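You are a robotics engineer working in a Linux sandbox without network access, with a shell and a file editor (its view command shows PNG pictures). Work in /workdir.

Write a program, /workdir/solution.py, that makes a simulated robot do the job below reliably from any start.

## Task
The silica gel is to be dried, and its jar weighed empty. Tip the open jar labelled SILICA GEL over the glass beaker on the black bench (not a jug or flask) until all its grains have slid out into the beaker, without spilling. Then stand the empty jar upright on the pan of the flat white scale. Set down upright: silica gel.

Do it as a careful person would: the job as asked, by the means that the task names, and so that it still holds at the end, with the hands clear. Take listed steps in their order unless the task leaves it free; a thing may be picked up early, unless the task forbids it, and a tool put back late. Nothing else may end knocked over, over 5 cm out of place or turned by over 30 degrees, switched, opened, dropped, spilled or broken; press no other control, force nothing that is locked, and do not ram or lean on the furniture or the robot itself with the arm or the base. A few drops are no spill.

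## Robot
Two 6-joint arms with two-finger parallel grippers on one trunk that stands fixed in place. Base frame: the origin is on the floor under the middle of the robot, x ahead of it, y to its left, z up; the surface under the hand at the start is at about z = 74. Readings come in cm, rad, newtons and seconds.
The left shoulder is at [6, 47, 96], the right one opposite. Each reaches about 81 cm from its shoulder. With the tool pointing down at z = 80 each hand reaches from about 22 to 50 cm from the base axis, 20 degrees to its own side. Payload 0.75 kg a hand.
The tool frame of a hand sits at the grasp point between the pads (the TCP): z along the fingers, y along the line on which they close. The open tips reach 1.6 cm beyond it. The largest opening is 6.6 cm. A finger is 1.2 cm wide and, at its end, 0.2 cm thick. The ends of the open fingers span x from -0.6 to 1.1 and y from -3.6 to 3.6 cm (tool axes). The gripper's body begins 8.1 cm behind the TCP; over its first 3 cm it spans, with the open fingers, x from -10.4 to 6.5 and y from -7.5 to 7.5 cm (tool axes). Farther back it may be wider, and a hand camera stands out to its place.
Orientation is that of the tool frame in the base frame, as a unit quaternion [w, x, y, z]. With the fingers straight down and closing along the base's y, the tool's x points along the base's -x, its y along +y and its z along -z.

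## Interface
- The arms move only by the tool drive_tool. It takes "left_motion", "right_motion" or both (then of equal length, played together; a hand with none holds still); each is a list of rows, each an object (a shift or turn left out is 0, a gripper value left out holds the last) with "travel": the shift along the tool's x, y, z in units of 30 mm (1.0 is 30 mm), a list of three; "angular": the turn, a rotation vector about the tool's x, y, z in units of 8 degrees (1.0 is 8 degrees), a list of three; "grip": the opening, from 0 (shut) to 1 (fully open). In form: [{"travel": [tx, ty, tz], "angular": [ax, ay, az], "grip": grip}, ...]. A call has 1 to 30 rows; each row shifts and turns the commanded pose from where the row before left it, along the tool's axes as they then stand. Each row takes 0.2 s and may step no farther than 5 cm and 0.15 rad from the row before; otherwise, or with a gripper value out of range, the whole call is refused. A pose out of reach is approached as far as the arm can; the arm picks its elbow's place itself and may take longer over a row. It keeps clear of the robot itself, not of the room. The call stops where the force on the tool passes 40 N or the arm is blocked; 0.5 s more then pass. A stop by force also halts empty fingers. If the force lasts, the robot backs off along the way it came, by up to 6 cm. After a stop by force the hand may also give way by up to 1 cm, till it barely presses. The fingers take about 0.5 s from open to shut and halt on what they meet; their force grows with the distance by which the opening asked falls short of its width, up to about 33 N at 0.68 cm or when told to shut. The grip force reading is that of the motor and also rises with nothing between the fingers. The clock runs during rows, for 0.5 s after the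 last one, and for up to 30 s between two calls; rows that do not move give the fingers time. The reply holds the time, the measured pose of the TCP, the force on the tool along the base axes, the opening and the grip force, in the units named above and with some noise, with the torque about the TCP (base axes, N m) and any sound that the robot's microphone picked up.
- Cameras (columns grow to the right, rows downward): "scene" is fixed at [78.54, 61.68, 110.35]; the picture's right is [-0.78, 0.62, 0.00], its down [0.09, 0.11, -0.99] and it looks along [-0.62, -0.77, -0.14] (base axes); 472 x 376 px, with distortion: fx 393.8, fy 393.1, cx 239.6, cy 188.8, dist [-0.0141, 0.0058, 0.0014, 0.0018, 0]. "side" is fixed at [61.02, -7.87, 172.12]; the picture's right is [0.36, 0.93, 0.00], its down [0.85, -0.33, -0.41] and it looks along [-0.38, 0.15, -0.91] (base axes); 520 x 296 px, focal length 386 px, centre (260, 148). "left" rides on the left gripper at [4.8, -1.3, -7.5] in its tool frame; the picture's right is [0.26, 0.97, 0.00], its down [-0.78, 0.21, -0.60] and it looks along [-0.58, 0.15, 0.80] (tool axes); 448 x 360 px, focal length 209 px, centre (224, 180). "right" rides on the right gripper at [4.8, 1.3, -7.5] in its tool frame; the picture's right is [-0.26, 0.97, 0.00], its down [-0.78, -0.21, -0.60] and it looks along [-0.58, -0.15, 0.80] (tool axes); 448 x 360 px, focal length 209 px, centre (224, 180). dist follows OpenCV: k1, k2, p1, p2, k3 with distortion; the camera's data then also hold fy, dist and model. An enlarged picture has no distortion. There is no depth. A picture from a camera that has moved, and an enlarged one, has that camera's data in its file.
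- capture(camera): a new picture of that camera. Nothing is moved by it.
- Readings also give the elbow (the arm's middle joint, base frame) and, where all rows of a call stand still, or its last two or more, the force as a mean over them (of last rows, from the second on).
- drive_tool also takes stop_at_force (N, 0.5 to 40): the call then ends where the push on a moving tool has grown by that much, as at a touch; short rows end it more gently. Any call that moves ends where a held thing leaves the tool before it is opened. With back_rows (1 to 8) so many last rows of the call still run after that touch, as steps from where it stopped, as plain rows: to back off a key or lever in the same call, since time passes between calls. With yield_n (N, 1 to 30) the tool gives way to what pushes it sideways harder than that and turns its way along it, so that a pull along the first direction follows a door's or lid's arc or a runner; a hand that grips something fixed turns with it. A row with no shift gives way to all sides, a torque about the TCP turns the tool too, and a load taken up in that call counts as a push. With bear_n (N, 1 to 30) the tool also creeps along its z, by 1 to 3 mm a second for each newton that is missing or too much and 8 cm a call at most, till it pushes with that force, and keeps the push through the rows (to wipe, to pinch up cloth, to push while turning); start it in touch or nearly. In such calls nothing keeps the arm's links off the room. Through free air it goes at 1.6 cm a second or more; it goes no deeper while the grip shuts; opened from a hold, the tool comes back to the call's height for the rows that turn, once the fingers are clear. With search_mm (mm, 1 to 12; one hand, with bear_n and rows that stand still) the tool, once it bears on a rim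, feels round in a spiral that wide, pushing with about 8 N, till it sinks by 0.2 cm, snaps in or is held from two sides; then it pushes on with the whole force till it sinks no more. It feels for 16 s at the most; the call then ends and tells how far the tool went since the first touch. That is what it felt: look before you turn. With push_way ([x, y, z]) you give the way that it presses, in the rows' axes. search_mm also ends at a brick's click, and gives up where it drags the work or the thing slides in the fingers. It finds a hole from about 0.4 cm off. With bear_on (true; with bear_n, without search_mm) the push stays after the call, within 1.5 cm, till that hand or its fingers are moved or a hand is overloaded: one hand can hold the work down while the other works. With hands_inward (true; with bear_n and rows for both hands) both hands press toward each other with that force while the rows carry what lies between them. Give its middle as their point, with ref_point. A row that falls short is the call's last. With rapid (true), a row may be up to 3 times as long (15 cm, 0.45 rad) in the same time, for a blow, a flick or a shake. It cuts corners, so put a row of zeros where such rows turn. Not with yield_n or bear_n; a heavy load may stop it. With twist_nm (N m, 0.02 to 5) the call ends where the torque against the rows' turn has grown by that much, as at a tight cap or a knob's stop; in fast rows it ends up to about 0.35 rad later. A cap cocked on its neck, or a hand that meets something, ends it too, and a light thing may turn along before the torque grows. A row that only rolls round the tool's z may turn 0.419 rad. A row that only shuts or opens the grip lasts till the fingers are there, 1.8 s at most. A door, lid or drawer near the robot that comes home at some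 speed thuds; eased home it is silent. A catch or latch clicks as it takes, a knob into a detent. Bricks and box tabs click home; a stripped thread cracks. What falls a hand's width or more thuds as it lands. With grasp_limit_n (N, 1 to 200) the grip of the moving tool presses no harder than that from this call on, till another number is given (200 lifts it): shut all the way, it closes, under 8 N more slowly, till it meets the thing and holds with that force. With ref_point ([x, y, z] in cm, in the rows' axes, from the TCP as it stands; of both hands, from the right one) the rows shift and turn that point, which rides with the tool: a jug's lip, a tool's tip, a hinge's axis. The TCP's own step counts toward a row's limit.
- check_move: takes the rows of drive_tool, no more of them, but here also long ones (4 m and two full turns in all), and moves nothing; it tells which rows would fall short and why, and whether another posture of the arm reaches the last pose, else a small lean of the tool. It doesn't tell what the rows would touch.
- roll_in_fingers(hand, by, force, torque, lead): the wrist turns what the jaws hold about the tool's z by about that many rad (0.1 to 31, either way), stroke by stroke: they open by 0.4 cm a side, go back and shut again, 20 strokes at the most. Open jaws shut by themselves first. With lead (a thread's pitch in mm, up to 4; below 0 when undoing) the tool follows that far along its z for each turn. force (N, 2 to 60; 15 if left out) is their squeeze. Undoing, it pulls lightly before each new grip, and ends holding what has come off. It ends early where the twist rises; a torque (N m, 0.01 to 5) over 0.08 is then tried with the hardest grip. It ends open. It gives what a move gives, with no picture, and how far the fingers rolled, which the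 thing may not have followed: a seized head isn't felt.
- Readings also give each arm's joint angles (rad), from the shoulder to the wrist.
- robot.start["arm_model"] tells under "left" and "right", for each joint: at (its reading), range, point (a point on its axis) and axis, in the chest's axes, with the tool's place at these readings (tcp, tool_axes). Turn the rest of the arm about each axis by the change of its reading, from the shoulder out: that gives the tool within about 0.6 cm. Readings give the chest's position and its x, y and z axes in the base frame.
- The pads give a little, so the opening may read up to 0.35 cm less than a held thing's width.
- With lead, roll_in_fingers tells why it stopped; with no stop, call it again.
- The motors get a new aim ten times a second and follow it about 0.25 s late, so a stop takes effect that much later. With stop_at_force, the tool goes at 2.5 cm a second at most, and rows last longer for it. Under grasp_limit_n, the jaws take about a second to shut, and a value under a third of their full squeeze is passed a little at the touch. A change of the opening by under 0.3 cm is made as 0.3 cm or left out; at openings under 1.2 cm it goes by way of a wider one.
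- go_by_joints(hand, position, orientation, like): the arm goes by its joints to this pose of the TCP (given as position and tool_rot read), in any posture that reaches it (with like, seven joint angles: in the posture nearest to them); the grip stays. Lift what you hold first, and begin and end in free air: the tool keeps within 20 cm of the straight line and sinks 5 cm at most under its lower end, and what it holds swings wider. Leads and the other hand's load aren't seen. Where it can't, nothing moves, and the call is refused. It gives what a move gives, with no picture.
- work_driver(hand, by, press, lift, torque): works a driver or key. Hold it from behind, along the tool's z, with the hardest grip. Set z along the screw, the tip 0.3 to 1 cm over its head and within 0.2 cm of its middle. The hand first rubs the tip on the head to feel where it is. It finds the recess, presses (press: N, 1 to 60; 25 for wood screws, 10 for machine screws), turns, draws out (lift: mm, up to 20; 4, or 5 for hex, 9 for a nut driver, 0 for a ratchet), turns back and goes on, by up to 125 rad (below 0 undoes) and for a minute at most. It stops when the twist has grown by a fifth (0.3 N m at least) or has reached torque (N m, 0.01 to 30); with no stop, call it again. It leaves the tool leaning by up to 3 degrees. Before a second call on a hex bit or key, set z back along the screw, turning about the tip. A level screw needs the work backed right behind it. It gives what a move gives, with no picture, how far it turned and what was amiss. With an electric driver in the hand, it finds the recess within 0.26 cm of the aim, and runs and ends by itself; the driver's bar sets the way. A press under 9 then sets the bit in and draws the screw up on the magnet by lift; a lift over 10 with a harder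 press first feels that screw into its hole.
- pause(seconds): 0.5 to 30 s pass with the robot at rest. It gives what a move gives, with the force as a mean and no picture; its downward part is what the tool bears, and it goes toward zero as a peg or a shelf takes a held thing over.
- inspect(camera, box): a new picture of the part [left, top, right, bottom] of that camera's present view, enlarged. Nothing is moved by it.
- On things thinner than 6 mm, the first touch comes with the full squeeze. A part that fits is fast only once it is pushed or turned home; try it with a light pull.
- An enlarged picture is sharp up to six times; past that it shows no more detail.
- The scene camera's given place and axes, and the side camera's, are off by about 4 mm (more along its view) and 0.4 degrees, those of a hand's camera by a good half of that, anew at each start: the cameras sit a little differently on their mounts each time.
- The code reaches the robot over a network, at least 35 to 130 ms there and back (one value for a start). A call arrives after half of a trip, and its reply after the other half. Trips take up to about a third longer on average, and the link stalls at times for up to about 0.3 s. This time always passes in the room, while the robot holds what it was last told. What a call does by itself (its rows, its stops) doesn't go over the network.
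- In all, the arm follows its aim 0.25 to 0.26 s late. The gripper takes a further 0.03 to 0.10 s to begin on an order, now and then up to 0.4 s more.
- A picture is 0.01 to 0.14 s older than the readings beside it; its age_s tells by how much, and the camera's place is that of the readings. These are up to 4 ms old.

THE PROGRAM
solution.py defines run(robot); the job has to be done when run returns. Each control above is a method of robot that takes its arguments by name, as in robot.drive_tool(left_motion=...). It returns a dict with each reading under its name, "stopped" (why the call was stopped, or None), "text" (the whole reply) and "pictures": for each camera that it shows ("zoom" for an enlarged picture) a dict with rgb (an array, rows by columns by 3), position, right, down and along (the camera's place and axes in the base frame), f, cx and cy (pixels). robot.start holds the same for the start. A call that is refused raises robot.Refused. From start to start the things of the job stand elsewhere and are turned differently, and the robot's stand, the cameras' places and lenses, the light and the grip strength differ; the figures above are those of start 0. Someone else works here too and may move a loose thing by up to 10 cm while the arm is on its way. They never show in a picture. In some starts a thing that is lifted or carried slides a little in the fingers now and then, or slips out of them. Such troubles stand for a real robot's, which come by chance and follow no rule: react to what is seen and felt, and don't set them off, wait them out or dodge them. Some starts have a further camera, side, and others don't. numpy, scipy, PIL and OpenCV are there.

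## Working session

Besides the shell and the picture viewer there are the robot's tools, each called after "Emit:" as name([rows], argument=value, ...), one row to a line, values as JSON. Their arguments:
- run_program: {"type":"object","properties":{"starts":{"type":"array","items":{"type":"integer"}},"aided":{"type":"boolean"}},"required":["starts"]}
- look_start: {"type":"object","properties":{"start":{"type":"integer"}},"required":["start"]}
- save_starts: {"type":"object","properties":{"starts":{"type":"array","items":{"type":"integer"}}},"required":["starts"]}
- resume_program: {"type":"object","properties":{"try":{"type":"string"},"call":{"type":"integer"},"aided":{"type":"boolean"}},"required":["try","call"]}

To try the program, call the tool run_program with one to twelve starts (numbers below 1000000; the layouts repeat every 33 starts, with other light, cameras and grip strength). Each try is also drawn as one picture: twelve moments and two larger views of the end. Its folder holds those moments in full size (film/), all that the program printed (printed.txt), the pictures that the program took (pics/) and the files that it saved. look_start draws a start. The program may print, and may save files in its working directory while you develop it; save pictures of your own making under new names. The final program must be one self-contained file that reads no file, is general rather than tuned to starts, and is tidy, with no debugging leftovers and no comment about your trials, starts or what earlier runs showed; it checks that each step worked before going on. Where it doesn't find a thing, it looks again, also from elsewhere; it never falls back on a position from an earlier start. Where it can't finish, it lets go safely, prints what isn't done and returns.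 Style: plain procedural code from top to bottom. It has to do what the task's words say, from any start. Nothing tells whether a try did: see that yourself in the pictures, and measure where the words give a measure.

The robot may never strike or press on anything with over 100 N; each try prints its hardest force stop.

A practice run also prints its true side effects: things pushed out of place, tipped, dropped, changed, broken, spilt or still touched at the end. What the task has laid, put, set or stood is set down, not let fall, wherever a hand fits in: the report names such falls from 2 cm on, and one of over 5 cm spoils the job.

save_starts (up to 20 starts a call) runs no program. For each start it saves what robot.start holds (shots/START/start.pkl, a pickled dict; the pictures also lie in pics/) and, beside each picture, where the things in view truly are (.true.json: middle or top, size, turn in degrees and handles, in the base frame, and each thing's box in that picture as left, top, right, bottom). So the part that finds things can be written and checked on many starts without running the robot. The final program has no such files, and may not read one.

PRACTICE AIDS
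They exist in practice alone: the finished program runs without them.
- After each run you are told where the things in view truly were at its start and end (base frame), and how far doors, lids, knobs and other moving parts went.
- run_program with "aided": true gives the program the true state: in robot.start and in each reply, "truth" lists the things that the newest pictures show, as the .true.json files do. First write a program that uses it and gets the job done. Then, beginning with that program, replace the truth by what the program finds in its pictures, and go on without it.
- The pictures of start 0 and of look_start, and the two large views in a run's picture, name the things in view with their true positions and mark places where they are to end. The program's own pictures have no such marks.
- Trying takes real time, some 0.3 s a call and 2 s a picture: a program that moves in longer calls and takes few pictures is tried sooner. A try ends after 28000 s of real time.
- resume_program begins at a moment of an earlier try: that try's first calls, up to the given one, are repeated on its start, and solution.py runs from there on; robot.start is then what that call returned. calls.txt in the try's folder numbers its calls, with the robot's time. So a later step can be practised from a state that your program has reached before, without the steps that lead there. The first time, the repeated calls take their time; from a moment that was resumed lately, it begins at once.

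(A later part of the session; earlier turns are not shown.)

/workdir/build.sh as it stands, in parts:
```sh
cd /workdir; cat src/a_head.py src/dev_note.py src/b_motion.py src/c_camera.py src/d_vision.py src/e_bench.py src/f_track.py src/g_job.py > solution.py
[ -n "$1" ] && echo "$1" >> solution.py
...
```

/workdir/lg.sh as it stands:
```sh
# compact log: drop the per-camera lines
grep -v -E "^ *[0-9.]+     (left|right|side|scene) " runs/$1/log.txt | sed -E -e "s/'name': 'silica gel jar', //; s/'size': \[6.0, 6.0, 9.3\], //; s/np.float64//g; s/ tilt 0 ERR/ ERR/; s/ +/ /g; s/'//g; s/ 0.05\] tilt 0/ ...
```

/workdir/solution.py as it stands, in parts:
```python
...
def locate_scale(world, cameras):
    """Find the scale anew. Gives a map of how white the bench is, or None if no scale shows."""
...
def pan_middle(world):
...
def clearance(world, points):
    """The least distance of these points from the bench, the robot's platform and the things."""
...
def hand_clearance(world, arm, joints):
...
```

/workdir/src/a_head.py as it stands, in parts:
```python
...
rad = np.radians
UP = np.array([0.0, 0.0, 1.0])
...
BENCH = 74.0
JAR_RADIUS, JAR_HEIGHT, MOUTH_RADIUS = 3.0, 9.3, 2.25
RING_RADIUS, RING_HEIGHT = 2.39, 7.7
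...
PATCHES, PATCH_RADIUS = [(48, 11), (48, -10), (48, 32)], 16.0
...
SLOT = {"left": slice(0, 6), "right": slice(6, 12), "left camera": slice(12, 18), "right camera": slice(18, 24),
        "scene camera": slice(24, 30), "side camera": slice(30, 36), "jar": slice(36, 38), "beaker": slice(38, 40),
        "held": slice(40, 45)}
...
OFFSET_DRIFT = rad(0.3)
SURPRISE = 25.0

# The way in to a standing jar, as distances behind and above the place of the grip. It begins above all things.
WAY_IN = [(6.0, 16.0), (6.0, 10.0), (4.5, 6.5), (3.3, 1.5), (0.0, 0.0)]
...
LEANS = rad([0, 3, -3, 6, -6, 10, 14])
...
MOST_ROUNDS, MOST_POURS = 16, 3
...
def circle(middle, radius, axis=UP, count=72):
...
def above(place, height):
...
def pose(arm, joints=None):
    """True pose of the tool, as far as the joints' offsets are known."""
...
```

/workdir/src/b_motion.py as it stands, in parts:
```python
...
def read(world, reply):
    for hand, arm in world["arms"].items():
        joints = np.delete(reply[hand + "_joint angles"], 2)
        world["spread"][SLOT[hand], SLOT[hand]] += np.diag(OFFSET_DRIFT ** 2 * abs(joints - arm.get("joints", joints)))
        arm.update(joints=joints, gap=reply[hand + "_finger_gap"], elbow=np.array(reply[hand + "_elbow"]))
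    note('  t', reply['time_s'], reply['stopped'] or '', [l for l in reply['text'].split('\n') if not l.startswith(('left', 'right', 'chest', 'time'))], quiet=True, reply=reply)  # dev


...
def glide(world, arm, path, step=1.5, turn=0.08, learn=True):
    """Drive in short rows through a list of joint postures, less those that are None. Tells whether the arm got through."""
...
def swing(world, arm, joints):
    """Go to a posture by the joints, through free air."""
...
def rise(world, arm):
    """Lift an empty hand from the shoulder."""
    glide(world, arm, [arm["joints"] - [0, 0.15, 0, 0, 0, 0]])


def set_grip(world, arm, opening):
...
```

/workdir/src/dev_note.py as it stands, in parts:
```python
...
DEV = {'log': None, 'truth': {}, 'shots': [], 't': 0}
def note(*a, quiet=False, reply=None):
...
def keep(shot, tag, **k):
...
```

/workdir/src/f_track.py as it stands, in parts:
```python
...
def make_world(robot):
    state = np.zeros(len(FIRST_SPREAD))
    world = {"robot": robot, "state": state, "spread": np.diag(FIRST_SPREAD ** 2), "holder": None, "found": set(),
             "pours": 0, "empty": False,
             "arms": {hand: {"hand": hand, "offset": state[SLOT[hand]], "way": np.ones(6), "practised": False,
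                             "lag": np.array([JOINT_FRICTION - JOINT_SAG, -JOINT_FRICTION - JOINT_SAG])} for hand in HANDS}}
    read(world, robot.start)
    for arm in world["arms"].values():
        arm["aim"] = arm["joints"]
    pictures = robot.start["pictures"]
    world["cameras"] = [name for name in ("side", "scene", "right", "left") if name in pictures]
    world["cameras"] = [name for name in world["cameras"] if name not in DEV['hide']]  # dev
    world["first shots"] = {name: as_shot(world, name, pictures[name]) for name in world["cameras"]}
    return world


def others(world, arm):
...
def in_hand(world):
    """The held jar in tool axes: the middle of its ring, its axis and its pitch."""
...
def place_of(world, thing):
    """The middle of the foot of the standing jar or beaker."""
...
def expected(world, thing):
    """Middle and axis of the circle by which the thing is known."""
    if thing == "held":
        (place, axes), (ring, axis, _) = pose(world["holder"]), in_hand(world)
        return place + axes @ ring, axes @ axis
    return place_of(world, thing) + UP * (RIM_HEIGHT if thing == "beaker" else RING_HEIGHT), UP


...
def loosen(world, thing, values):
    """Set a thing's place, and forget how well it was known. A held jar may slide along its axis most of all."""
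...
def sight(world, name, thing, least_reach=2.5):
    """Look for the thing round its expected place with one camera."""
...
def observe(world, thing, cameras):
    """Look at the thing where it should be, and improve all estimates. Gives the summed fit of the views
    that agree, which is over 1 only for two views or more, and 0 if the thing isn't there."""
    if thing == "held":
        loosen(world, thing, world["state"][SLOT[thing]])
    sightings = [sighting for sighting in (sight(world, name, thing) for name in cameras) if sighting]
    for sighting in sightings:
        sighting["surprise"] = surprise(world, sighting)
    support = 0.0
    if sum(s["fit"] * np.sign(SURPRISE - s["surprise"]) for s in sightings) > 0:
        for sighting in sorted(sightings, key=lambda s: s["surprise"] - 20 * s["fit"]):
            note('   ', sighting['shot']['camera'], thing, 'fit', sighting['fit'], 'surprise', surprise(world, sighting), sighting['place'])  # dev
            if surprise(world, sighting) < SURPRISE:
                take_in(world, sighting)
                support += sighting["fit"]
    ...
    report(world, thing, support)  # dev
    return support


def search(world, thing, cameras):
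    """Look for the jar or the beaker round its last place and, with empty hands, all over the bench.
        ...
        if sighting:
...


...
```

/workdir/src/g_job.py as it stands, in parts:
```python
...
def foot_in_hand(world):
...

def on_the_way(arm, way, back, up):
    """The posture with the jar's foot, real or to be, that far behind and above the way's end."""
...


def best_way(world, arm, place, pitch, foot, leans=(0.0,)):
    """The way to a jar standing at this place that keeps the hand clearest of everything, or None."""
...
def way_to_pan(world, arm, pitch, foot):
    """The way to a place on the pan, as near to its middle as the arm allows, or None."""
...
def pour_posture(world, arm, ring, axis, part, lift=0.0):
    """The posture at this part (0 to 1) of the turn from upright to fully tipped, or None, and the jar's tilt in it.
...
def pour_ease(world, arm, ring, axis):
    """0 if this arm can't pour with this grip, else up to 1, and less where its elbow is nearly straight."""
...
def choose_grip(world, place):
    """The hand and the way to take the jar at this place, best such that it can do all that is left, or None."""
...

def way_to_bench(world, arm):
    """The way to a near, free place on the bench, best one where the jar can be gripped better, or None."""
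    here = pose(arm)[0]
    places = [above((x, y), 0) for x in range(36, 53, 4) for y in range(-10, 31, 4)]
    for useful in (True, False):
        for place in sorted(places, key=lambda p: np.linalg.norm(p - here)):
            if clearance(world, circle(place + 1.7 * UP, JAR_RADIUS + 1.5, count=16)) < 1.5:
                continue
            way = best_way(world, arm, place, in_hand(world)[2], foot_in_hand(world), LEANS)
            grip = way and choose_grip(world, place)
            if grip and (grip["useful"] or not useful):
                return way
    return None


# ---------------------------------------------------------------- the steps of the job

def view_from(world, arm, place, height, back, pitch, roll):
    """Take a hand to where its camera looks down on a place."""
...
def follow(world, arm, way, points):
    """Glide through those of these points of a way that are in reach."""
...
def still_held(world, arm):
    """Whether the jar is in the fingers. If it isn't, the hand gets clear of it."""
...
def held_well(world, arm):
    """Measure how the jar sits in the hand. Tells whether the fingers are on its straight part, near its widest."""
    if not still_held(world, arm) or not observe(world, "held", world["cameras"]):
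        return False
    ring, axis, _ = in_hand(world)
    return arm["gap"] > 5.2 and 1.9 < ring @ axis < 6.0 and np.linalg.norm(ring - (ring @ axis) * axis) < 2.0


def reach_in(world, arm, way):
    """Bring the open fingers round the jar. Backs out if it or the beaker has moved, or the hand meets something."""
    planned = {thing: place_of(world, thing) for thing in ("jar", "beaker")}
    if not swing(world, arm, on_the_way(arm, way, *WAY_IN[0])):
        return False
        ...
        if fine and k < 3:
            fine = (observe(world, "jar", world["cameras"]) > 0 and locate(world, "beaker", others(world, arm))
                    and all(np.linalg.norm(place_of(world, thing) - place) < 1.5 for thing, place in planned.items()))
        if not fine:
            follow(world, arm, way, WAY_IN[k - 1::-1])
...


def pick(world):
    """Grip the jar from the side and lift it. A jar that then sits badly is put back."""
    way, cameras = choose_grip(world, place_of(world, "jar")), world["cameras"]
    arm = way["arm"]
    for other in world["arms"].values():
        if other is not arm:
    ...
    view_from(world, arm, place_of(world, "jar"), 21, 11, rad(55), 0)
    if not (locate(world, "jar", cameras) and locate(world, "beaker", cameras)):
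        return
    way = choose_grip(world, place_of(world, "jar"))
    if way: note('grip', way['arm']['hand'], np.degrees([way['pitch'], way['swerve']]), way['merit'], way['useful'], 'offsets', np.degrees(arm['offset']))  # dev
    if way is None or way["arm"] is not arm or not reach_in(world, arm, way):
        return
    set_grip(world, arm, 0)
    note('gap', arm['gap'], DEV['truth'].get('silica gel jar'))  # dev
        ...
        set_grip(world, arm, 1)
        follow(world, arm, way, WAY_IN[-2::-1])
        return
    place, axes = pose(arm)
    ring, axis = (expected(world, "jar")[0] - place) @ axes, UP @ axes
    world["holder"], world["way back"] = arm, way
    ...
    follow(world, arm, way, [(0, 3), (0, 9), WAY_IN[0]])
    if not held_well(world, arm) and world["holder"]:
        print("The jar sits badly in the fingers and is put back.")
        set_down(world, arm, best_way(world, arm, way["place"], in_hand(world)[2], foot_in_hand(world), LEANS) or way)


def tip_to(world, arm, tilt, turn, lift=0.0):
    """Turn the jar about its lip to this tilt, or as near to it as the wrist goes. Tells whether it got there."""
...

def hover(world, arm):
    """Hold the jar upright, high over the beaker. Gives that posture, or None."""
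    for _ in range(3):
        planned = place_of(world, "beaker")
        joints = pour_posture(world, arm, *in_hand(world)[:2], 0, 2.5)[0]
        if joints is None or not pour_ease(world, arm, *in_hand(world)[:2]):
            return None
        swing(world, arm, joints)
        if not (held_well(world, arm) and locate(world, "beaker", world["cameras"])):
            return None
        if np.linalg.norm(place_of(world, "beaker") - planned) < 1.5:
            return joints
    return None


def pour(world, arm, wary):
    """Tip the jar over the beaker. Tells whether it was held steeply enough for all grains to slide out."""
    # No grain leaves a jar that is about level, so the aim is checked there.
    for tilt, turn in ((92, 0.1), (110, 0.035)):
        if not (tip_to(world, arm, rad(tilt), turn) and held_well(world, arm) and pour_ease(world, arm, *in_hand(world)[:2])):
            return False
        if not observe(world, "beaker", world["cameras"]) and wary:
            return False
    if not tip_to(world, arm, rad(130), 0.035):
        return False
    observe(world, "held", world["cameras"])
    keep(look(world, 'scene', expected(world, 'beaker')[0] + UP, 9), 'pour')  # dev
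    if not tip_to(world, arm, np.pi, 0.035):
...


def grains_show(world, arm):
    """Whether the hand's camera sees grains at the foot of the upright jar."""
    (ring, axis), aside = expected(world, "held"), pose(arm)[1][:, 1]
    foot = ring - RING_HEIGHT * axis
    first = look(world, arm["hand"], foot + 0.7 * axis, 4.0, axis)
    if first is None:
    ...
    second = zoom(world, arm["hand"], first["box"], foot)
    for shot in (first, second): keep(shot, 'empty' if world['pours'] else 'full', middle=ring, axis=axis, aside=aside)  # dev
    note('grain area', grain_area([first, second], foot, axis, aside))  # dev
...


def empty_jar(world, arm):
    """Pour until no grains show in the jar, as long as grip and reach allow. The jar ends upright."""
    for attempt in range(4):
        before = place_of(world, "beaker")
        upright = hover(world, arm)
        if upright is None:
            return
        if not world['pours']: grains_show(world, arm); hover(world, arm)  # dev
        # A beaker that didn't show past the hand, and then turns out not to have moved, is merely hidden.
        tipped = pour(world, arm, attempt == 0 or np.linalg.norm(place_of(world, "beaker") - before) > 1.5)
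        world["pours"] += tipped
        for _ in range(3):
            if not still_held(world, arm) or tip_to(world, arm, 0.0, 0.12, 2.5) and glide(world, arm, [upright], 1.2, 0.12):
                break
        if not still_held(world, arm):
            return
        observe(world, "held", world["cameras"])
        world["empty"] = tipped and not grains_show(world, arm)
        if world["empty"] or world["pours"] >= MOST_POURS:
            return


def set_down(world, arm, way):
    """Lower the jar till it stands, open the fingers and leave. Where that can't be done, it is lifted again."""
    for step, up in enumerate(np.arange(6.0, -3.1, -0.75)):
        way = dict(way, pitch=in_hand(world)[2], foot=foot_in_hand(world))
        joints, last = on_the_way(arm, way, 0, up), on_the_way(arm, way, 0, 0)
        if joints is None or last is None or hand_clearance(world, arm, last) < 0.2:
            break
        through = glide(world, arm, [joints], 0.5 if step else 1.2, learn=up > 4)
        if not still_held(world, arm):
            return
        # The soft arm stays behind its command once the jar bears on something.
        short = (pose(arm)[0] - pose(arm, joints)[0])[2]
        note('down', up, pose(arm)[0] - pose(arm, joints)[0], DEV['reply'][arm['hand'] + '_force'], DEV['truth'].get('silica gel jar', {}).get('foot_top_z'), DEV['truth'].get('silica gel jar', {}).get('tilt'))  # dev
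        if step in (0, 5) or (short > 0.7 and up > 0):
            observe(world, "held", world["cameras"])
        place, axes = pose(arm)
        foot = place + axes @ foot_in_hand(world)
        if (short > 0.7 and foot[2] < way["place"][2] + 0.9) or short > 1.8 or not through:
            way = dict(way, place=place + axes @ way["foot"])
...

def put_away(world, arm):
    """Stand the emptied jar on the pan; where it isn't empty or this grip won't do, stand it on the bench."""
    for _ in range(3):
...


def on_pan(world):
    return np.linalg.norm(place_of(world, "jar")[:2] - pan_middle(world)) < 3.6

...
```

```bash
cd /workdir; for r in 022_start10 023_start2022 023_start3186 023_start3418; do echo == $r; cat runs/$r/printed.txt; sh lg.sh $r 150 | grep -E "gap|stopped|= held|open|left \{" | head -24; done; cat dl.py
```

```text
== 022_start10
The jar sits badly in the fingers and is put back.
The jar sits badly in the fingers and is put back.
The jar sits badly in the fingers and is put back.
The jar sits badly in the fingers and is put back.
Done: the gel is poured and the jar stands on the scale.
 35.7 gap 5.81 {centre: [53.6, -9.1, 78.7], yaw: 88.0, tilt: 0, foot_top_z: [74.0, 83.3]}
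 39.9 = held 2.76 [46.99 -8.47 94.56] tilt 1 ERR [-0.41 -0.07 -0.04] tilt 1 in hand [-2.95 0.04 -1.6 ] [25.21 0.34]
 44.5 = held 3.62 [52.7 2.57 93.31] tilt 5 ERR [-0.3 0.07 0.11] tilt 8 in hand [-1.8 0.05 -1.68] [30.43 0.81]
 49.5 = held 3.64 [53.02 2.92 93.88] tilt 4 ERR [-0.28 0.12 0.18] tilt 5 in hand [-1.61 0.06 -1.69] [34.22 1.21]
 58.9 = held - [48.65 10.91 89.55] tilt 91 ERR [-0.25 -0.29 -0.15] tilt 92 in hand [-1.61 0.06 -1.69] [34.21 1.2 ]
 58.9 = held 2.51 [48.55 11.06 89.54] tilt 92 ERR [-0.35 -0.14 -0.16] tilt 92 in hand [-1.46 0.07 -1.61] [33.34 0.85]
 64.4 = held - [49.49 9.9 90.8 ] tilt 110 ERR [-0.31 -0.1 -0.2 ] tilt 110 in hand [-1.45 0.07 -1.61] [33.35 0.86]
 64.4 = held 1.83 [49.52 9.97 90.89] tilt 110 ERR [-0.28 -0.03 -0.11] tilt 110 in hand [-1.39 0.06 -1.65] [35.78 0.49]
 68.9 = held - [50.35 8.68 90.44] tilt 129 ERR [-0.35 -0.02 -0.06] tilt 130 in hand [-1.39 0.06 -1.65] [35.78 0.49]
 68.9 = held 1.89 [50.43 8.69 90.41] tilt 129 ERR [-0.27 -0.01 -0.09] tilt 130 in hand [-1.41 0.03 -1.66] [37.49 0.07]
 78.5 = held - [52.75 2.81 93.85] tilt 1 ERR [-0.15 0.11 0.05] tilt 3 in hand [-1.41 0.03 -1.66] [37.49 0.07]
 79.7 = held 3.61 [52.69 3.09 92.99] tilt 12 ERR [-0.21 0.09 0.19] tilt 10 in hand [-1.58 0.02 -1.68] [37.74 0.09]
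 86.8 = held 3.7 [52.03 -6.13 84.82] tilt 1 ERR [-0.27 0.07 0.12] tilt 1 in hand [-1.37 0.01 -1.71] [36.86 0.51]
 93.7 = held 3.66 [52.06 -6.19 80.77] tilt 1 ERR [-0.24 -0.09 -0.03] tilt 2 in hand [-1.37 0.04 -1.75] [37.05 0.95]
102.0 open [ 0.23 0.01 -0.01] {centre: [52.6, -5.5, 78.6], yaw: 146.0, tilt: 0, foot_top_z: [74.0, 83.3]}
106.3 left {centre: [52.6, -5.5, 78.6], yaw: 146.0, tilt: 0, foot_top_z: [74.0, 83.3]}
129.7 gap 5.73 {centre: [52.6, -5.7, 78.7], yaw: 146.0, tilt: 0, foot_top_z: [74.0, 83.3]}
133.8 = held 3.53 [46.54 -7.36 91.06] tilt 5 ERR [-0.36 -0.06 0.06] tilt 7 in hand [-0.59 -0.04 -0.5 ] [31.84 -1.48]
137.9 = held 3.65 [52.19 -5.65 84.3 ] tilt 3 ERR [-0.21 0.05 -0. ] tilt 4 in hand [-0.59 -0.11 -0.45] [33.8 -2.02]
144.8 = held 3.59 [52.4 -5.51 81.14] tilt 3 ERR [-0.2 -0.01 0.04] tilt 4 in hand [-0.54 -0.09 -0.45] [34.37 -2.21]
151.9 open [ 0.24 0.11 -0.07] {centre: [52.7, -5.2, 78.7], yaw: 173.0, tilt: 0, foot_top_z: [74.0, 83.3]}
156.5 left {centre: [52.7, -5.2, 78.6], yaw: 174.0, tilt: 0, foot_top_z: [74.0, 83.3]}
179.9 gap 5.77 {centre: [52.8, -5.2, 78.7], yaw: 174.0, tilt: 0, foot_top_z: [74.0, 83.3]}
184.1 = held 3.53 [46.49 -7.03 90.68] tilt 3 ERR [-0.31 -0.03 0.08] tilt 3 in hand [-0.29 -0.03 -0.54] [29.75 -0.76]
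== 023_start2022
The jar sits badly in the fingers and is put back.
Done: the gel is poured and the jar stands on the scale.
 31.6 gap 5.64 {centre: [47.4, -1.5, 78.7], yaw: 3.0, tilt: 0, foot_top_z: [74.1, 83.4]}
 34.4 t 34.4 stopped in row 9 (left hand): the held thing left the tool; the commanded pose is now the measured one [stopped in row 9 (left hand): the
 34.4 = held 2.54 [48.72 -1.6 80.28] tilt 5 ERR [0.22 0.3 0.08] tilt 5 in hand [1.51 0.04 2.08] [22.46 0.18]
 37.9 = held 2.78 [48.21 -1.62 84.71] ERR [ 0.31 0.18 -0.09] tilt 0 in hand [2.1 0.03 2.49] [21.44 0.21]
 40.1 = held 2.79 [48.11 -1.57 84.71] tilt 1 ERR [ 0.31 0.13 -0.09] tilt 1 in hand [2.12 0.04 2.54] [21.39 0.29]
 42.3 = held 2.76 [47.96 -1.55 83.92] tilt 1 ERR [ 0.36 0.15 -0.08] tilt 1 in hand [2.16 0.03 2.59] [21.13 0.32]
 46.3 = held 2.76 [47.83 -1.28 80.96] tilt 1 ERR [ 0.33 0.02 -0.04] tilt 1 in hand [2.01 0.05 2.61] [21.17 0.38]
 54.5 open [ 0.3 -0.29 0.18] {centre: [47.5, -1.4, 78.6], yaw: -4.0, tilt: 0, foot_top_z: [74.0, 83.3]}
 58.8 left {centre: [47.5, -1.4, 78.6], yaw: -4.0, tilt: 0, foot_top_z: [74.0, 83.3]}
 81.1 gap 5.63 {centre: [47.5, -1.4, 78.7], yaw: -4.0, tilt: 0, foot_top_z: [74.0, 83.3]}
 85.0 = held 2.86 [42.73 2.28 93.27] tilt 1 ERR [ 0.33 0.08 -0.03] tilt 1 in hand [-2.9 0.06 -1.6 ] [26.19 0.52]
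 87.9 = held 2.83 [46.52 22.8 94.53] ERR [0.42 0.1 0.03] tilt 1 in hand [-2.94 0.1 -1.59] [26.18 0.75]
 91.5 = held 2.84 [46.71 22.9 94.35] tilt 1 ERR [0.51 0.] in hand [-3.04 0.04 -1.49] [26.31 0.89]
100.2 = held - [43.63 14.15 89.97] tilt 92 ERR [ 0.53 0.35 -0.23] tilt 92 in hand [-3.04 0.04 -1.49] [26.31 0.89]
100.2 = held 1.86 [43.37 13.96 90.15] tilt 92 ERR [ 0.27 0.16 -0.05] tilt 92 in hand [-2.7 0.02 -1.54] [25.5 1.03]
104.6 = held - [44.37 15.27 89.93] tilt 110 ERR [ 0.27 0.17 -0.07] tilt 110 in hand [-2.7 0.02 -1.54] [25.5 1.02]
104.6 = held 1.91 [44.31 15.24 89.95] tilt 110 ERR [ 0.21 0.14 -0.05] tilt 110 in hand [-2.6 0.04 -1.56] [25.33 1.18]
108.9 = held - [44.93 16.48 90.25] tilt 130 ERR [ 0.43 0.08 -0.15] tilt 130 in hand [-2.6 0.04 -1.56] [25.33 1.18]
108.9 = held 1.83 [44.8 16.5 90.35] tilt 131 ERR [ 0.3 0.1 -0.05] tilt 130 in hand [-2.54 0.01 -1.59] [23.08 0.74]
114.0 = held - [45.36 18.71 90.7 ] tilt 154 ERR [0.36 0.21 0. ] tilt 153 in hand [-2.54 0.01 -1.59] [23.08 0.74]
115.6 = held - [45.4 18.1 90.76] tilt 148 ERR [0.3 0.2 0.06] tilt 148 in hand [-2.54 0.01 -1.59] [23.08 0.74]
117.2 = held - [45.3 18.66 90.61] tilt 154 ERR [ 0.4 0.06 -0.09] tilt 153 in hand [-2.54 0.01 -1.59] [23.08 0.74]
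118.7 = held - [45.16 18.14 90.49] tilt 148 ERR [ 0.46 0.14 -0.21] tilt 147 in hand [-2.54 0.01 -1.59] [23.08 0.74]
120.3 = held - [45.25 18.66 90.78] tilt 154 ERR [ 0.45 0.06 -0.12] tilt 153 in hand [-2.54 0.01 -1.59] [23.08 0.74]
== 023_start3186
The jar has slipped out of the fingers.
Done: the gel is poured and the jar stands on the scale.
 33.7 gap 5.72 {centre: [44.2, 3.3, 78.7], yaw: -47.0, tilt: 0, foot_top_z: [74.0, 83.3]}
 37.4 t 37.4 stopped in row 13 (left hand): the held thing left the tool; the commanded pose is now the measured one [stopped in row 13 (left hand): t
 65.9 gap 5.78 {centre: [44.2, 3.6, 78.7], yaw: -40.0, tilt: 0, foot_top_z: [74.0, 83.3]}
 70.1 = held 2.78 [38.28 3.81 93.6 ] tilt 1 ERR [ 0.08 -0.29 -0. ] tilt 2 in hand [-3.08 0.03 -1.36] [26.35 0.28]
 74.2 = held 2.84 [47.95 27.39 94.47] tilt 1 ERR [ 0.05 -0.41 -0.03] tilt 0 in hand [-3.08 0.01 -1.52] [27.14 0.33]
 78.2 = held 2.82 [48.38 27.45 94.29] ERR [ 0.18 -0.45 -0.01] tilt 1 in hand [-3.03 -0.02 -1.42] [27.25 0.25]
 86.0 = held - [46.4 18.57 89.99] tilt 92 ERR [ 0.1 -0.33 -0.11] tilt 92 in hand [-3.03 -0.02 -1.42] [27.25 0.25]
 86.0 = held 0.95 [46.38 18.73 89.98] tilt 92 ERR [ 0.08 -0.17 -0.12] tilt 92 in hand [-3.16 -0. -1.48] [26.56 0.18]
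 90.4 = held - [46.87 19.62 89.85] tilt 110 ERR [ 0.07 -0.28 -0.25] tilt 109 in hand [-3.16 -0. -1.48] [26.56 0.18]
 90.4 = held 0.95 [47. 19.73 89.76] tilt 110 ERR [ 0.2 -0.17 -0.34] tilt 109 in hand [-3.32 -0.02 -1.47] [27.32 0.14]
 94.9 = held - [47.44 20.98 90.21] tilt 130 ERR [ 0.24 -0.32 -0.39] tilt 131 in hand [-3.32 -0.02 -1.47] [27.32 0.14]
 94.9 = held 0.94 [47.29 20.96 90.37] tilt 131 ERR [ 0.09 -0.34 -0.23] tilt 131 in hand [-3.16 -0.03 -1.56] [26.56 0.26]
 99.7 = held - [47.64 23.31 90.72] tilt 154 ERR [ 0.14 -0.39 -0.18] tilt 154 in hand [-3.16 -0.03 -1.56] [26.56 0.26]
101.3 = held - [47.63 22.71 90.58] tilt 149 ERR [ 0.13 -0.29 -0.32] tilt 149 in hand [-3.16 -0.03 -1.56] [26.56 0.26]
102.9 = held - [47.39 23.24 90.63] tilt 154 ERR [ 0.19 -0.36 -0.27] tilt 154 in hand [-3.16 -0.03 -1.56] [26.56 0.26]
104.5 = held - [47.54 22.61 90.83] tilt 148 ERR [ 0.14 -0.39 -0.27] tilt 148 in hand [-3.16 -0.03 -1.56] [26.56 0.26]
106.2 = held - [47.57 23.41 90.55] tilt 154 ERR [ 0.17 -0.39 -0.25] tilt 156 in hand [-3.16 -0.03 -1.56] [26.56 0.26]
118.0 = held - [48.2 27.26 94.28] tilt 1 ERR [ 0.1 -0.54 0.08] tilt 2 in hand [-3.16 -0.03 -1.56] [26.56 0.26]
118.8 = held 2.82 [48.09 27.48 94.24] tilt 1 ERR [ 0.09 -0.42 -0.06] tilt 2 in hand [-3.2 0.04 -1.5 ] [25.98 0.42]
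126.8 = held 2.8 [ 32.35 -11.86 86.24] tilt 2 ERR [ 0.05 -0.06 0.04] tilt 2 in hand [-2.71 0.08 -1.53] [28.13 0.15]
132.8 = held 2.78 [ 32.23 -11.92 82.67] ERR [ 0.03 -0.02 -0.03] tilt 0 in hand [-2.74 0.08 -1.55] [28.37 -0. ]
140.0 open [-0.04 -0.19 0.07] {centre: [32.4, -12.2, 80.4], yaw: -110.0, tilt: 0, foot_top_z: [75.8, 85.1]}
144.4 left {centre: [32.4, -12.2, 80.4], yaw: -110.0, tilt: 0, foot_top_z: [75.8, 85.1]}
== 023_start3418
The jar sits badly in the fingers and is put back.
Done: the gel is poured and the jar stands on the scale.
 31.7 gap 5.74 {centre: [50.8, 12.6, 78.7], yaw: 57.0, tilt: 0, foot_top_z: [74.0, 83.3]}
 34.3 t 34.3 stopped in row 8 (left hand): the held thing left the tool; the commanded pose is now the measured one [stopped in row 8 (left hand): the
 34.3 = held 1.84 [51.62 13.13 80.28] tilt 1 ERR [-0.18 0.23 0.08] tilt 0 in hand [1.45 0.01 1.54] [25.96 0.52]
 38.3 = held 2.71 [51.23 12.41 84.88] tilt 1 ERR [-0.07 0.41 -0.02] tilt 1 in hand [1.53 0.01 1.61] [26.49 0.35]
 45.3 = held 2.61 [50.78 12.7 80.89] tilt 1 ERR [-0.02 0.4 -0.01] tilt 0 in hand [1.53 0.05 1.54] [27.07 0.27]
 52.4 open [ 0.27 -0.17 -0.01] {centre: [51.3, 12.0, 78.6], yaw: 7.0, tilt: 0, foot_top_z: [74.0, 83.3]}
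 56.9 left {centre: [51.3, 12.0, 78.6], yaw: 7.0, tilt: 0, foot_top_z: [74.0, 83.3]}
 80.5 gap 5.74 {centre: [51.4, 12.2, 78.7], yaw: 7.0, tilt: 0, foot_top_z: [74.0, 83.3]}
 84.4 = held 2.84 [45.26 12.79 93.86] tilt 1 ERR [-0.04 0.29 -0.04] tilt 1 in hand [-3.1 0.01 -1.55] [26.19 0.34]
 87.9 = held 2.79 [45.05 32.16 94.59] tilt 3 ERR [-0.05 0.36 0.09] tilt 3 in hand [-2.85 0.03 -1.73] [29.06 0.57]
 91.6 = held 2.78 [45.29 32.39 94.38] tilt 1 ERR [-0.01 0.29 0.08] tilt 1 in hand [-2.85 -0.04 -1.7 ] [29.6 0.42]
 99.7 = held - [44.11 23.27 90.19] tilt 91 ERR [0.11 0.47 0.09] tilt 92 in hand [-2.86 -0.04 -1.7 ] [29.59 0.42]
 99.7 = held 1.89 [44.03 23.3 90.09] tilt 91 ERR [ 0.03 0.5 -0.01] tilt 92 in hand [-2.85 0.01 -1.72] [28.96 0.2 ]
104.0 = held - [44.58 24.27 89.93] tilt 110 ERR [-0.02 0.47 0.03] tilt 110 in hand [-2.85 0.01 -1.73] [28.96 0.2 ]
104.0 = held 1.9 [44.6 24.33 89.88] tilt 109 ERR [ 0. 0.53 -0.02] tilt 110 in hand [-2.88 0.02 -1.74] [29.34 -0.13]
108.5 = held - [44.91 26.06 90.24] tilt 130 ERR [ 0.01 0.56 -0.16] tilt 131 in hand [-2.88 0.02 -1.74] [29.34 -0.13]
108.5 = held 1.84 [44.95 25.97 90.51] tilt 131 ERR [0.05 0.47 0.11] tilt 131 in hand [-2.69 -0.01 -1.68] [29.36 1.06]
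113.4 = held - [44.73 28.39 90.8 ] tilt 155 ERR [0.03 0.49 0.2 ] tilt 154 in hand [-2.69 -0.01 -1.68] [29.36 1.06]
115.1 = held - [44.64 27.57 90.37] tilt 148 ERR [0.04 0.47 0.17] tilt 148 in hand [-2.69 -0.01 -1.68] [29.36 1.06]
116.7 = held - [44.83 28.27 90.72] tilt 155 ERR [0.03 0.47 0.12] tilt 154 in hand [-2.69 -0.01 -1.68] [29.36 1.06]
118.3 = held - [44.79 27.87 90.55] tilt 149 ERR [-0.01 0.47 0.15] tilt 149 in hand [-2.69 -0.01 -1.68] [29.36 1.06]
119.9 = held - [44.63 28.15 90.64] tilt 154 ERR [-0.07 0.45 0.54] tilt 157 in hand [-2.69 -0.01 -1.68] [29.36 1.06]
131.5 = held - [44.97 32.23 94.26] tilt 1 ERR [-0.53 0.53 -0.84] tilt 8 in hand [-2.69 -0.01 -1.68] [29.36 1.06]
132.5 = held 2.78 [45.48 32.39 94.88] tilt 4 ERR [-0.02 0.29 0.08] tilt 5 in hand [-3.86 0.01 -1.27] [22.51 0.99]
import pickle,glob,cv2,numpy as np
from mont import mont
def load(d):
    out=[]
    with open(d+'/shots.pkl','rb') as f:
        while True:
            try: s=pickle.load(f)
            except EOFError: break
            s['rgb']=cv2.imdecode(s['rgb'],1); s['unhidden']=cv2.imdecode(s['unhidden'],0).astype(np.float32) if 'unhidden' in s else np.ones(s['rgb'].shape[:2],np.float32); s['run']=d.split('start')[-1]; out.append(s)
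    return out
def show(ims,cols,scale=1,out='v/a.png'):
    cv2.imwrite(out,mont(ims,cols,scale))
def bgr(s,text=None,gain=1):
    im=np.clip(s['rgb'][:,:,::-1].astype(np.float32)*gain,0,255).astype(np.uint8).copy()
    cv2.putText(im,text or f"{s['run']} {s['camera']} {s['tag']}",(2,14),0,0.55,(0,255,0),1); return im
def draw(im,uv,col=(0,255,0),closed=True):
    cv2.polylines(im,[np.round((uv-0.5)*16).astype(np.int32)],closed,col,1,cv2.LINE_AA,4)
```

```bash
cd /workdir; rm -rf src_v23; cp -r src src_v23; python3 - <<'EOF'
import re
def sub(path, old, new):
    s=open(path).read(); assert s.count(old)==1,(path,old,s.count(old)); open(path,'w').write(s.replace(old,new))

sub('src/b_motion.py','''        arm.update(joints=joints, gap=reply[hand + "_finger_gap"], elbow=np.array(reply[hand + "_elbow"]))
''','''        arm.update(joints=joints, gap=reply[hand + "_finger_gap"], elbow=np.array(reply[hand + "_elbow"]),
                   upthrust=reply[hand + "_force"][2])
''')
sub('src/b_motion.py','"""Lift an empty hand from the shoulder."""','"""Lift the hand by some centimetres, from the shoulder."""')
sub('src/b_motion.py',"not l.startswith(('left', 'right', 'chest', 'time'))","not l.startswith(('left', 'right', 'chest', 'time', 'stops'))")

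p='src/f_track.py'
sub(p,'''"found": set(),
             "pours": 0, "empty": False,''','''"found": set(),
             "misses": {}, "pours": 0, "empty": False,''')
sub(p,'''    if thing == "held":
        loosen(world, thing, world["state"][SLOT[thing]])
    sightings''','''    sightings''')
s=open(p).read()
s=s[:s.index('def search(')]+'''def best_guess(world, thing, guesses, cameras, least, enough):
    """Try guesses at the thing's place. The one that most views agree on wins, if their summed fit is over least."""
    before = best = (least, world["state"].copy(), world["spread"].copy())
    for guess in guesses:
        loosen(world, thing, guess)
        support = observe(world, thing, cameras)
        if support > best[0]:
            best = (support, world["state"].copy(), world["spread"].copy())
        world["state"][:], world["spread"][:] = before[1:]
        if best[0] > enough:
            break
    world["state"][:], world["spread"][:] = best[1:]
    return best is not before


def glimpses(world, thing, patches, cameras):
    """Places on these patches of the bench where a single camera seems to see the thing."""
    for patch in patches:
        for name in cameras:
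            loosen(world, thing, patch)
            sighting = sight(world, name, thing, PATCH_RADIUS)
            if sighting:
                yield sighting["place"][:2]


def locate(world, thing, cameras):
    """Confirm where the jar or the beaker stands, or search round its last place and, with empty hands, all over
    the bench. A new place takes two views, or one clear view of a jar that was seen before."""
    if thing in world["found"] and observe(world, thing, cameras) > 0:
        return True
    last = [world["state"][SLOT[thing]].copy()] if world["state"][SLOT[thing]].any() else []
    note('  SEARCH', thing)  # dev
    guesses = glimpses(world, thing, last + ([] if world["holder"] else PATCHES), cameras)
    if not best_guess(world, thing, guesses, cameras, 0.85 if thing == "jar" and last else 1.0, 1.6):
        return False
    world["found"].add(thing)
    return True


def beaker_stays(world, cameras, stage):
    """Whether the beaker is still where it was. If it doesn't show, the step is to be begun anew with a better
    look; a beaker that then again doesn't show at that stage and place is merely hidden."""
    before = place_of(world, "beaker")
    if locate(world, "beaker", cameras):
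        return np.linalg.norm(place_of(world, "beaker") - before) < MOVED
    last_miss, world["misses"][stage] = world["misses"].get(stage, np.inf), before
    note('  MISS', stage)  # dev
    return np.linalg.norm(before - last_miss) < MOVED


def measure_hold(world):
    """Find how the jar sits in the hand: much as before, or slid down to its neck and tilted."""
    ring, axis, pitch = in_hand(world)
    slid = [np.r_[ring - (ring @ axis + 0.5) * axis, pitch + turn, 0] for turn in (0.35, 0, -0.35)]
    return best_guess(world, "held", [world["state"][SLOT["held"]].copy()] + slid, world["cameras"], 0.8, 0.9)
'''
open(p,'w').write(s)
sub('src/a_head.py','SURPRISE = 25.0\n','SURPRISE, MOVED = 25.0, 1.5\n')

p='src/g_job.py'
s=open(p).read()
a=s.index('def way_to_bench('); b=s.index('# ---------------------------------------------------------------- the steps')
s=s[:a]+'''def way_to_bench(world, arm):
    """The way to a free place where the jar can be gripped well, or None: where it came from, or else near."""
    places = sorted((above((x, y), 0) for x in range(36, 53, 4) for y in range(-10, 23, 4)),
                    key=lambda place: np.linalg.norm(place - pose(arm)[0]))
    best = (-np.inf, None)
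    for place in [world["way back"]["place"]] + places:
        if clearance(world, circle(place + 1.7 * UP, JAR_RADIUS + 1.5, count=16)) < 1.5:
            continue
        way = best_way(world, arm, place, in_hand(world)[2], foot_in_hand(world), LEANS)
        grip = way and choose_grip(world, place)
        if grip and grip["merit"] + way["merit"] > best[0]:
            best = (grip["merit"] + way["merit"], way)
        if best[0] > 5.2:
            break
    return best[1]


'''+s[b:]
open(p,'w').write(s)
sub(p,'''not observe(world, "held", world["cameras"]):
        return False
    ring''','''not measure_hold(world):
        return False
    ring''')
sub(p,'''    planned = {thing: place_of(world, thing) for thing in ("jar", "beaker")}
    if not swing''','''    planned = way["place"]
    if not swing''')
sub(p,'''            fine = (observe(world, "jar", world["cameras"]) > 0 and locate(world, "beaker", others(world, arm))
                    and all(np.linalg.norm(place_of(world, thing) - place) < 1.5 for thing, place in planned.items()))
''','''            fine = (observe(world, "jar", world["cameras"]) > 0 and np.linalg.norm(place_of(world, "jar") - planned) < MOVED
                    and beaker_stays(world, others(world, arm), "pick"))
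''')
sub(p,'''    """Grip the jar from the side and lift it. A jar that then sits badly is put back."""
''','''    """Grip the jar from the side and lift it. Tells whether it is held well; one that sits badly is put back."""
    fake(world, 'view')  # dev
''')
sub(p,'''    if not (locate(world, "jar", cameras) and locate(world, "beaker", cameras)):
        return
''','''    if not (locate(world, "jar", cameras) and beaker_stays(world, cameras, "pick")):
        return False
    fake(world, 'reach')  # dev
''')
sub(p,'''not reach_in(world, arm, way):
        return
''','''not reach_in(world, arm, way):
        return False
''')
sub(p,'''        follow(world, arm, way, WAY_IN[-2::-1])
        return
    place, axes = pose(arm)
''','''        follow(world, arm, way, WAY_IN[-2::-1])
        return False
    place, axes = pose(arm)
''')
sub(p,'''    if not held_well(world, arm) and world["holder"]:
        print("The jar sits badly in the fingers and is put back.")
        set_down(world, arm, best_way(world, arm, way["place"], in_hand(world)[2], foot_in_hand(world), LEANS) or way)
''','''    if held_well(world, arm):
        return True
    if world["holder"]:
        print("The jar sits badly in the fingers and is put back.")
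        set_down(world, arm, best_way(world, arm, way["place"], in_hand(world)[2], foot_in_hand(world), LEANS) or way)
    return False
''')
s=open(p).read()
a=s.index('def hover('); b=s.index('    if not tip_to(world, arm, rad(130)')
s=s[:a]+'''def hover(world, arm):
    """Hold the jar upright, high over the beaker. Gives that posture, or None."""
    fake(world, 'hover')  # dev
    for _ in range(3):
        joints = pour_posture(world, arm, *in_hand(world)[:2], 0, 2.5)[0]
        if joints is None or not pour_ease(world, arm, *in_hand(world)[:2]):
            return None
        swing(world, arm, joints)
        if not held_well(world, arm):
            return None
        if beaker_stays(world, world["cameras"], "hover"):
            return joints
        glide(world, arm, [joints - [0.25, 0.12, 0, 0, 0, 0]])
        if not (held_well(world, arm) and locate(world, "beaker", world["cameras"])):
            return None
    return None


def pour(world, arm):
    """Tip the jar over the beaker. Tells whether it was held steeply enough for all grains to slide out."""
    fake(world, 'pour')  # dev
    # No grain leaves a jar that is about level, so the aim is checked there.
    for tilt, turn in ((92, 0.1), (110, 0.035)):
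        if not (tip_to(world, arm, rad(tilt), turn) and held_well(world, arm) and beaker_stays(world, world["cameras"], "pour")
                and pour_ease(world, arm, *in_hand(world)[:2])):
            return False
'''+s[b:]
a=s.index('def empty_jar('); b=s.index('def on_pan(')
s=s[:a]+'''def empty_jar(world, arm):
    """Pour until no grains show in the jar, as long as grip and reach allow. The jar ends upright."""
    for _ in range(4):
        upright = hover(world, arm)
        if upright is None:
            return
        tipped = pour(world, arm)
        world["pours"] += tipped
        for _ in range(3):
            if not still_held(world, arm) or tip_to(world, arm, 0.0, 0.12, 2.5) and glide(world, arm, [upright], 1.2, 0.12):
                break
        sits_well = held_well(world, arm)
        world["empty"] = tipped and world["holder"] is not None and not grains_show(world, arm)
        if world["empty"] or world["pours"] >= MOST_POURS or not sits_well:
            return


def foot_place(world):
    ring, axis = expected(world, "held")
    return ring - RING_HEIGHT * axis


def set_down(world, arm, way):
    """Lower the jar till it stands, open the fingers and leave. Where that can't be done, it is lifted again."""
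    for step, up in enumerate(np.arange(min(9.0, foot_place(world)[2] - way["place"][2] + 1.5), -3.1, -0.75)):
        way = dict(way, pitch=in_hand(world)[2], foot=foot_in_hand(world))
        joints, last = on_the_way(arm, way, 0, up), on_the_way(arm, way, 0, 0)
        if joints is None or last is None or hand_clearance(world, arm, last) < 0.2:
            break
        through = glide(world, arm, [joints], 0.5 if step else 1.2, learn=up > 6.5)
        if not still_held(world, arm):
            return
        # The soft arm stays behind its command once the jar bears on something.
        short = (pose(arm)[0] - pose(arm, joints)[0])[2]
        note('down', up, pose(arm)[0] - pose(arm, joints)[0], DEV['reply'][arm['hand'] + '_force'], DEV['truth'].get('silica gel jar', {}).get('foot_top_z'), DEV['truth'].get('silica gel jar', {}).get('tilt'))  # dev
        if up > 0 and (step % 4 == 0 and up > 1.5 or short > 0.7):
            measure_hold(world)
        foot = foot_place(world)
        bears = short > 1.8 or (short > 1.0 and arm["upthrust"] > 20) or not through
        if bears or (short > 0.7 and foot[2] < way["place"][2] + 0.9):
            place, axes = pose(arm)
            way = dict(way, place=place + axes @ way["foot"])
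            follow(world, arm, way, [(0, -0.1)])
            set_grip(world, arm, 1)
            note('open', pose(arm)[0] - place, DEV['truth'].get('silica gel jar'))  # dev
            world["holder"] = None
            loosen(world, "jar", foot[:2])
            world["found"].add("jar")
            follow(world, arm, way, WAY_IN[-2::-1])
            note('left', DEV['truth'].get('silica gel jar'))  # dev
            return
    follow(world, arm, way, [(0, 9), WAY_IN[0]])


def put_away(world, arm):
    """Stand the emptied jar on the pan; where it isn't empty or this grip won't do, stand it on the bench."""
    fake(world, 'away')  # dev
    for _ in range(3):
        if not held_well(world, arm) and world["holder"] and foot_place(world)[2] < BENCH + 18:
            rise(world, arm)
        if not still_held(world, arm):
            return
        way = world["empty"] and way_to_pan(world, arm, in_hand(world)[2], foot_in_hand(world)) or way_to_bench(world, arm)
        note('goal', way)  # dev
        if way is None:
            return
        scale, pan = world["scale"], pan_middle(world)
        arrived = swing(world, arm, on_the_way(arm, way, *WAY_IN[0]))
        if not still_held(world, arm):
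            return
        locate_scale(world, others(world, arm))
        if arrived and beaker_stays(world, others(world, arm), "put away") and np.linalg.norm(pan_middle(world) - pan) < 2.0:
            world["scale"] = scale
            set_down(world, arm, way)
            return


'''+s[b:]
open(p,'w').write(s)
sub(p,'''    observe(world, "held", world["cameras"])
    keep(look''','''    measure_hold(world)
    keep(look''')
sub(p,'''            pick(world)
        arm = world["holder"]
        if world["holder"] and not world["empty"]:
            empty_jar(world, arm)
''','''            if pick(world) and not world["empty"]:
                empty_jar(world, world["holder"])
''')
sub(p,'''            put_away(world, arm)
    return "the''','''            put_away(world, world["holder"])
    return "the''')
sub(p,'''    (ring, axis), aside = expected(world, "held"), pose(arm)[1][:, 1]
    foot = ring - RING_HEIGHT * axis
''','''    foot, axis, aside = foot_place(world), expected(world, "held")[1], pose(arm)[1][:, 1]
''')
sub(p,"middle=ring, axis=axis, aside=aside)","middle=foot + RING_HEIGHT * axis, axis=axis, aside=aside)")
s=open(p).read()
blk='''def foot_place(world):
    ring, axis = expected(world, "held")
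    return ring - RING_HEIGHT * axis


'''
s=s.replace(blk,'').replace('def on_the_way(',blk+'def on_the_way(')
open(p,'w').write(s)
open('src/dev_note.py','a').write('''DEV['fake'] = {}
def fake(world, stage):
    if not DEV.get('fk'):
        DEV['fk'] = DEV['fake'](world) if callable(DEV['fake']) else dict(DEV['fake']); DEV['fk']['-'] = 0
    if stage not in DEV['fk']: return
    thing, d = DEV['fk'].pop(stage); note('FAKE', stage, thing, d)
    if thing == 'scale': world['scale'] = (world['scale'][0] + d, world['scale'][1] + 0.2)
    else: world['state'][SLOT[thing]] += d
''')
EOF
sh build.sh "DEV['hide']=['side']"; grep -n "search(" solution.py; python3 evplan.py 2>&1 | tail -36
```

```text
0 jar [48.4  5. ] beaker [44.8 18.5] scale [ 30.5 -17. ] -90.0 left [26. 45.] 4.88 ease L/R [np.float64(1.0), 0.0] pan L/R [True, True] 0.7
1 jar [43.   4.1] beaker [45.7 13.7] scale [ 30.5 -17. ] -90.0 right [ 26. -15.] 4.93 ease L/R [np.float64(1.0), np.float64(0.98)] pan L/R [True, True] 0.7
2 jar [45.1 -1.2] beaker [44.6 10.1] scale [ 30.5 -17. ] -90.0 right [ 26. -45.] 4.88 ease L/R [np.float64(1.0), np.float64(1.0)] pan L/R [True, True] 0.7
3 jar [53.6 -0.5] beaker [50.6 24.2] scale [ 35.5 -17. ] -90.0 left [26. -0.] 5.02 ease L/R [np.float64(1.0), 0.0] pan L/R [True, True] 0.6
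4 jar [48.9  3.1] beaker [43.9 17.9] scale [ 30.5 -17. ] -90.0 left [26. 35.] 4.91 ease L/R [np.float64(1.0), np.float64(0.63)] pan L/R [True, True] 0.7
5 jar [43.   6.4] beaker [44.7 17.9] scale [ 30.5 -17. ] -90.0 left [26. 45.] 4.88 ease L/R [np.float64(1.0), np.float64(0.56)] pan L/R [True, True] 0.7
6 jar [50.9 11.2] beaker [49.3 29.8] scale [ 35.5 -12. ] -90.0 left [26. -0.] 5.02 ease L/R [np.float64(1.0), 0.0] pan L/R [True, True] 0.6
7 jar [52.2 -8.3] beaker [48.9 28.4] scale [ 35.5 -17. ] -90.0 left [ 26. -25.] 4.59 ease L/R [np.float64(1.0), 0.0] pan L/R [True, True] 0.6
8 jar [43.2 -8.2] beaker [45.7  2.5] scale [ 30.5 -22. ] -90.0 right [ 26. -55.] 4.85 ease L/R [np.float64(1.0), np.float64(1.0)] pan L/R [True, True] 0.6
9 jar [47.4 -1.5] beaker [44.2 19.7] scale [ 30.5 -17. ] -90.0 left [26. 15.] 4.97 ease L/R [np.float64(1.0), 0.0] pan L/R [True, True] 0.7
10 jar [53.6 -9.2] beaker [50.6  5.1] scale [ 35.5 -22. ] -90.0 right [ 26. -45.] 4.88 ease L/R [np.float64(1.0), np.float64(1.0)] pan L/R [True, True] 0.5
11 jar [51.2 -7.3] beaker [51.6 26.6] scale [ 35.5 -17. ] -90.0 left [26. 15.] 4.97 ease L/R [np.float64(1.0), 0.0] pan L/R [True, True] 0.6
12 jar [45.4  5.4] beaker [43.4 23. ] scale [ 30.5 -17. ] -90.0 left [26. 15.] 4.97 ease L/R [np.float64(1.0), 0.0] pan L/R [True, True] 0.7
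13 jar [50.2  4.3] beaker [45.2 16.3] scale [ 30.5 -12. ] -90.0 left [26. 55.] 4.85 ease L/R [np.float64(1.0), np.float64(0.74)] pan L/R [True, True] 0.7
14 jar [ 48.2 -11.8] beaker [43.1 23.9] scale [ 30.5 -22. ] -90.0 left [26. -0.] 5.02 ease L/R [np.float64(1.0), 0.0] pan L/R [True, True] 0.6
15 jar [48.  10.3] beaker [43.9 27.4] scale [ 30.5 -12. ] -90.0 left [26. 25.] 4.94 ease L/R [np.float64(1.0), 0.0] pan L/R [True, True] 0.7
16 jar [50.1  2.5] beaker [51.  13.1] scale [ 30.5 -12. ] -90.0 left [26. 45.] 4.71 ease L/R [np.float64(1.0), np.float64(0.64)] pan L/R [True, True] 0.7
17 jar [46.2  1.3] beaker [44.6 17.4] scale [ 30.5 -17. ] -90.0 left [26. 25.] 4.94 ease L/R [np.float64(1.0), np.float64(0.64)] pan L/R [True, True] 0.7
18 jar [44.1  3.2] beaker [46.5 24.7] scale [ 30.5 -12. ] -90.0 left [26. -0.] 5.02 ease L/R [np.float64(1.0), 0.0] pan L/R [True, True] 0.7
19 jar [50.8 12.5] beaker [44.  28.5] scale [ 30.5 -12. ] -90.0 left [26. 25.] 4.94 ease L/R [np.float64(1.0), 0.0] pan L/R [True, True] 0.4
20 jar [46.7 -7. ] beaker [44.5 23.7] scale [ 30.5 -17. ] -90.0 left [26. -0.] 5.02 ease L/R [np.float64(1.0), 0.0] pan L/R [True, True] 0.7
21 jar [48.7 -4.8] beaker [44.3 29.3] scale [ 30.5 -17. ] -90.0 left [26. -0.] 5.02 ease L/R [np.float64(1.0), 0.0] pan L/R [True, True] 0.7
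22 jar [47.4  0.8] beaker [43.8 18.5] scale [ 30.5 -17. ] -90.0 left [26. 25.] 4.94 ease L/R [np.float64(1.0), np.float64(0.55)] pan L/R [True, True] 0.7
23 jar [46.7  6.6] beaker [44.7 17.5] scale [ 30.5 -17. ] -90.0 left [26. 65.] 4.82 ease L/R [np.float64(1.0), np.float64(0.62)] pan L/R [True, True] 0.7
24 jar [49.8  4.2] beaker [43.1 17.4] scale [ 30.5 -17. ] -90.0 left [26. 55.] 4.85 ease L/R [np.float64(1.0), np.float64(0.76)] pan L/R [True, True] 0.7
25 jar [43.   5.3] beaker [43.1 16.8] scale [ 30.5 -17. ] -90.0 left [26. 55.] 4.85 ease L/R [np.float64(1.0), np.float64(0.83)] pan L/R [True, True] 0.7
26 jar [52.7  6.9] beaker [49.2 29.7] scale [ 35.5 -12. ] -90.0 left [26. -0.] 5.02 ease L/R [np.float64(1.0), 0.0] pan L/R [True, True] 0.7
27 jar [44.2 -2.6] beaker [45.   8.4] scale [ 30.5 -17. ] -90.0 left [26. 55.] 4.85 ease L/R [np.float64(1.0), np.float64(1.0)] pan L/R [True, True] 0.7
28 jar [49.2 -9.1] beaker [43.7  2.2] scale [ 30.5 -22. ] -90.0 right [ 32. -15.] 4.36 ease L/R [np.float64(1.0), np.float64(1.0)] pan L/R [True, True] 0.4
29 jar [48.9 10.3] beaker [52.6 32.9] scale [ 35.5 -12. ] -90.0 left [26. -0.] 5.02 ease L/R [np.float64(1.0), 0.0] pan L/R [True, True] 0.7
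30 jar [44.7  0.4] beaker [45.3 19.8] scale [ 30.5 -17. ] -90.0 left [26. 15.] 4.97 ease L/R [np.float64(1.0), 0.0] pan L/R [True, True] 0.7
31 jar [44.2 -0.2] beaker [46.8  8.8] scale [ 30.5 -17. ] -90.0 right [32.  0.] 4.4 ease L/R [np.float64(1.0), np.float64(1.0)] pan L/R [True, True] 0.7
32 jar [43.6 11.3] beaker [44.3 33.9] scale [ 30.5 -12. ] -90.0 left [26. -0.] 5.02 ease L/R [np.float64(1.0), 0.0] pan L/R [True, True] 0.7
```

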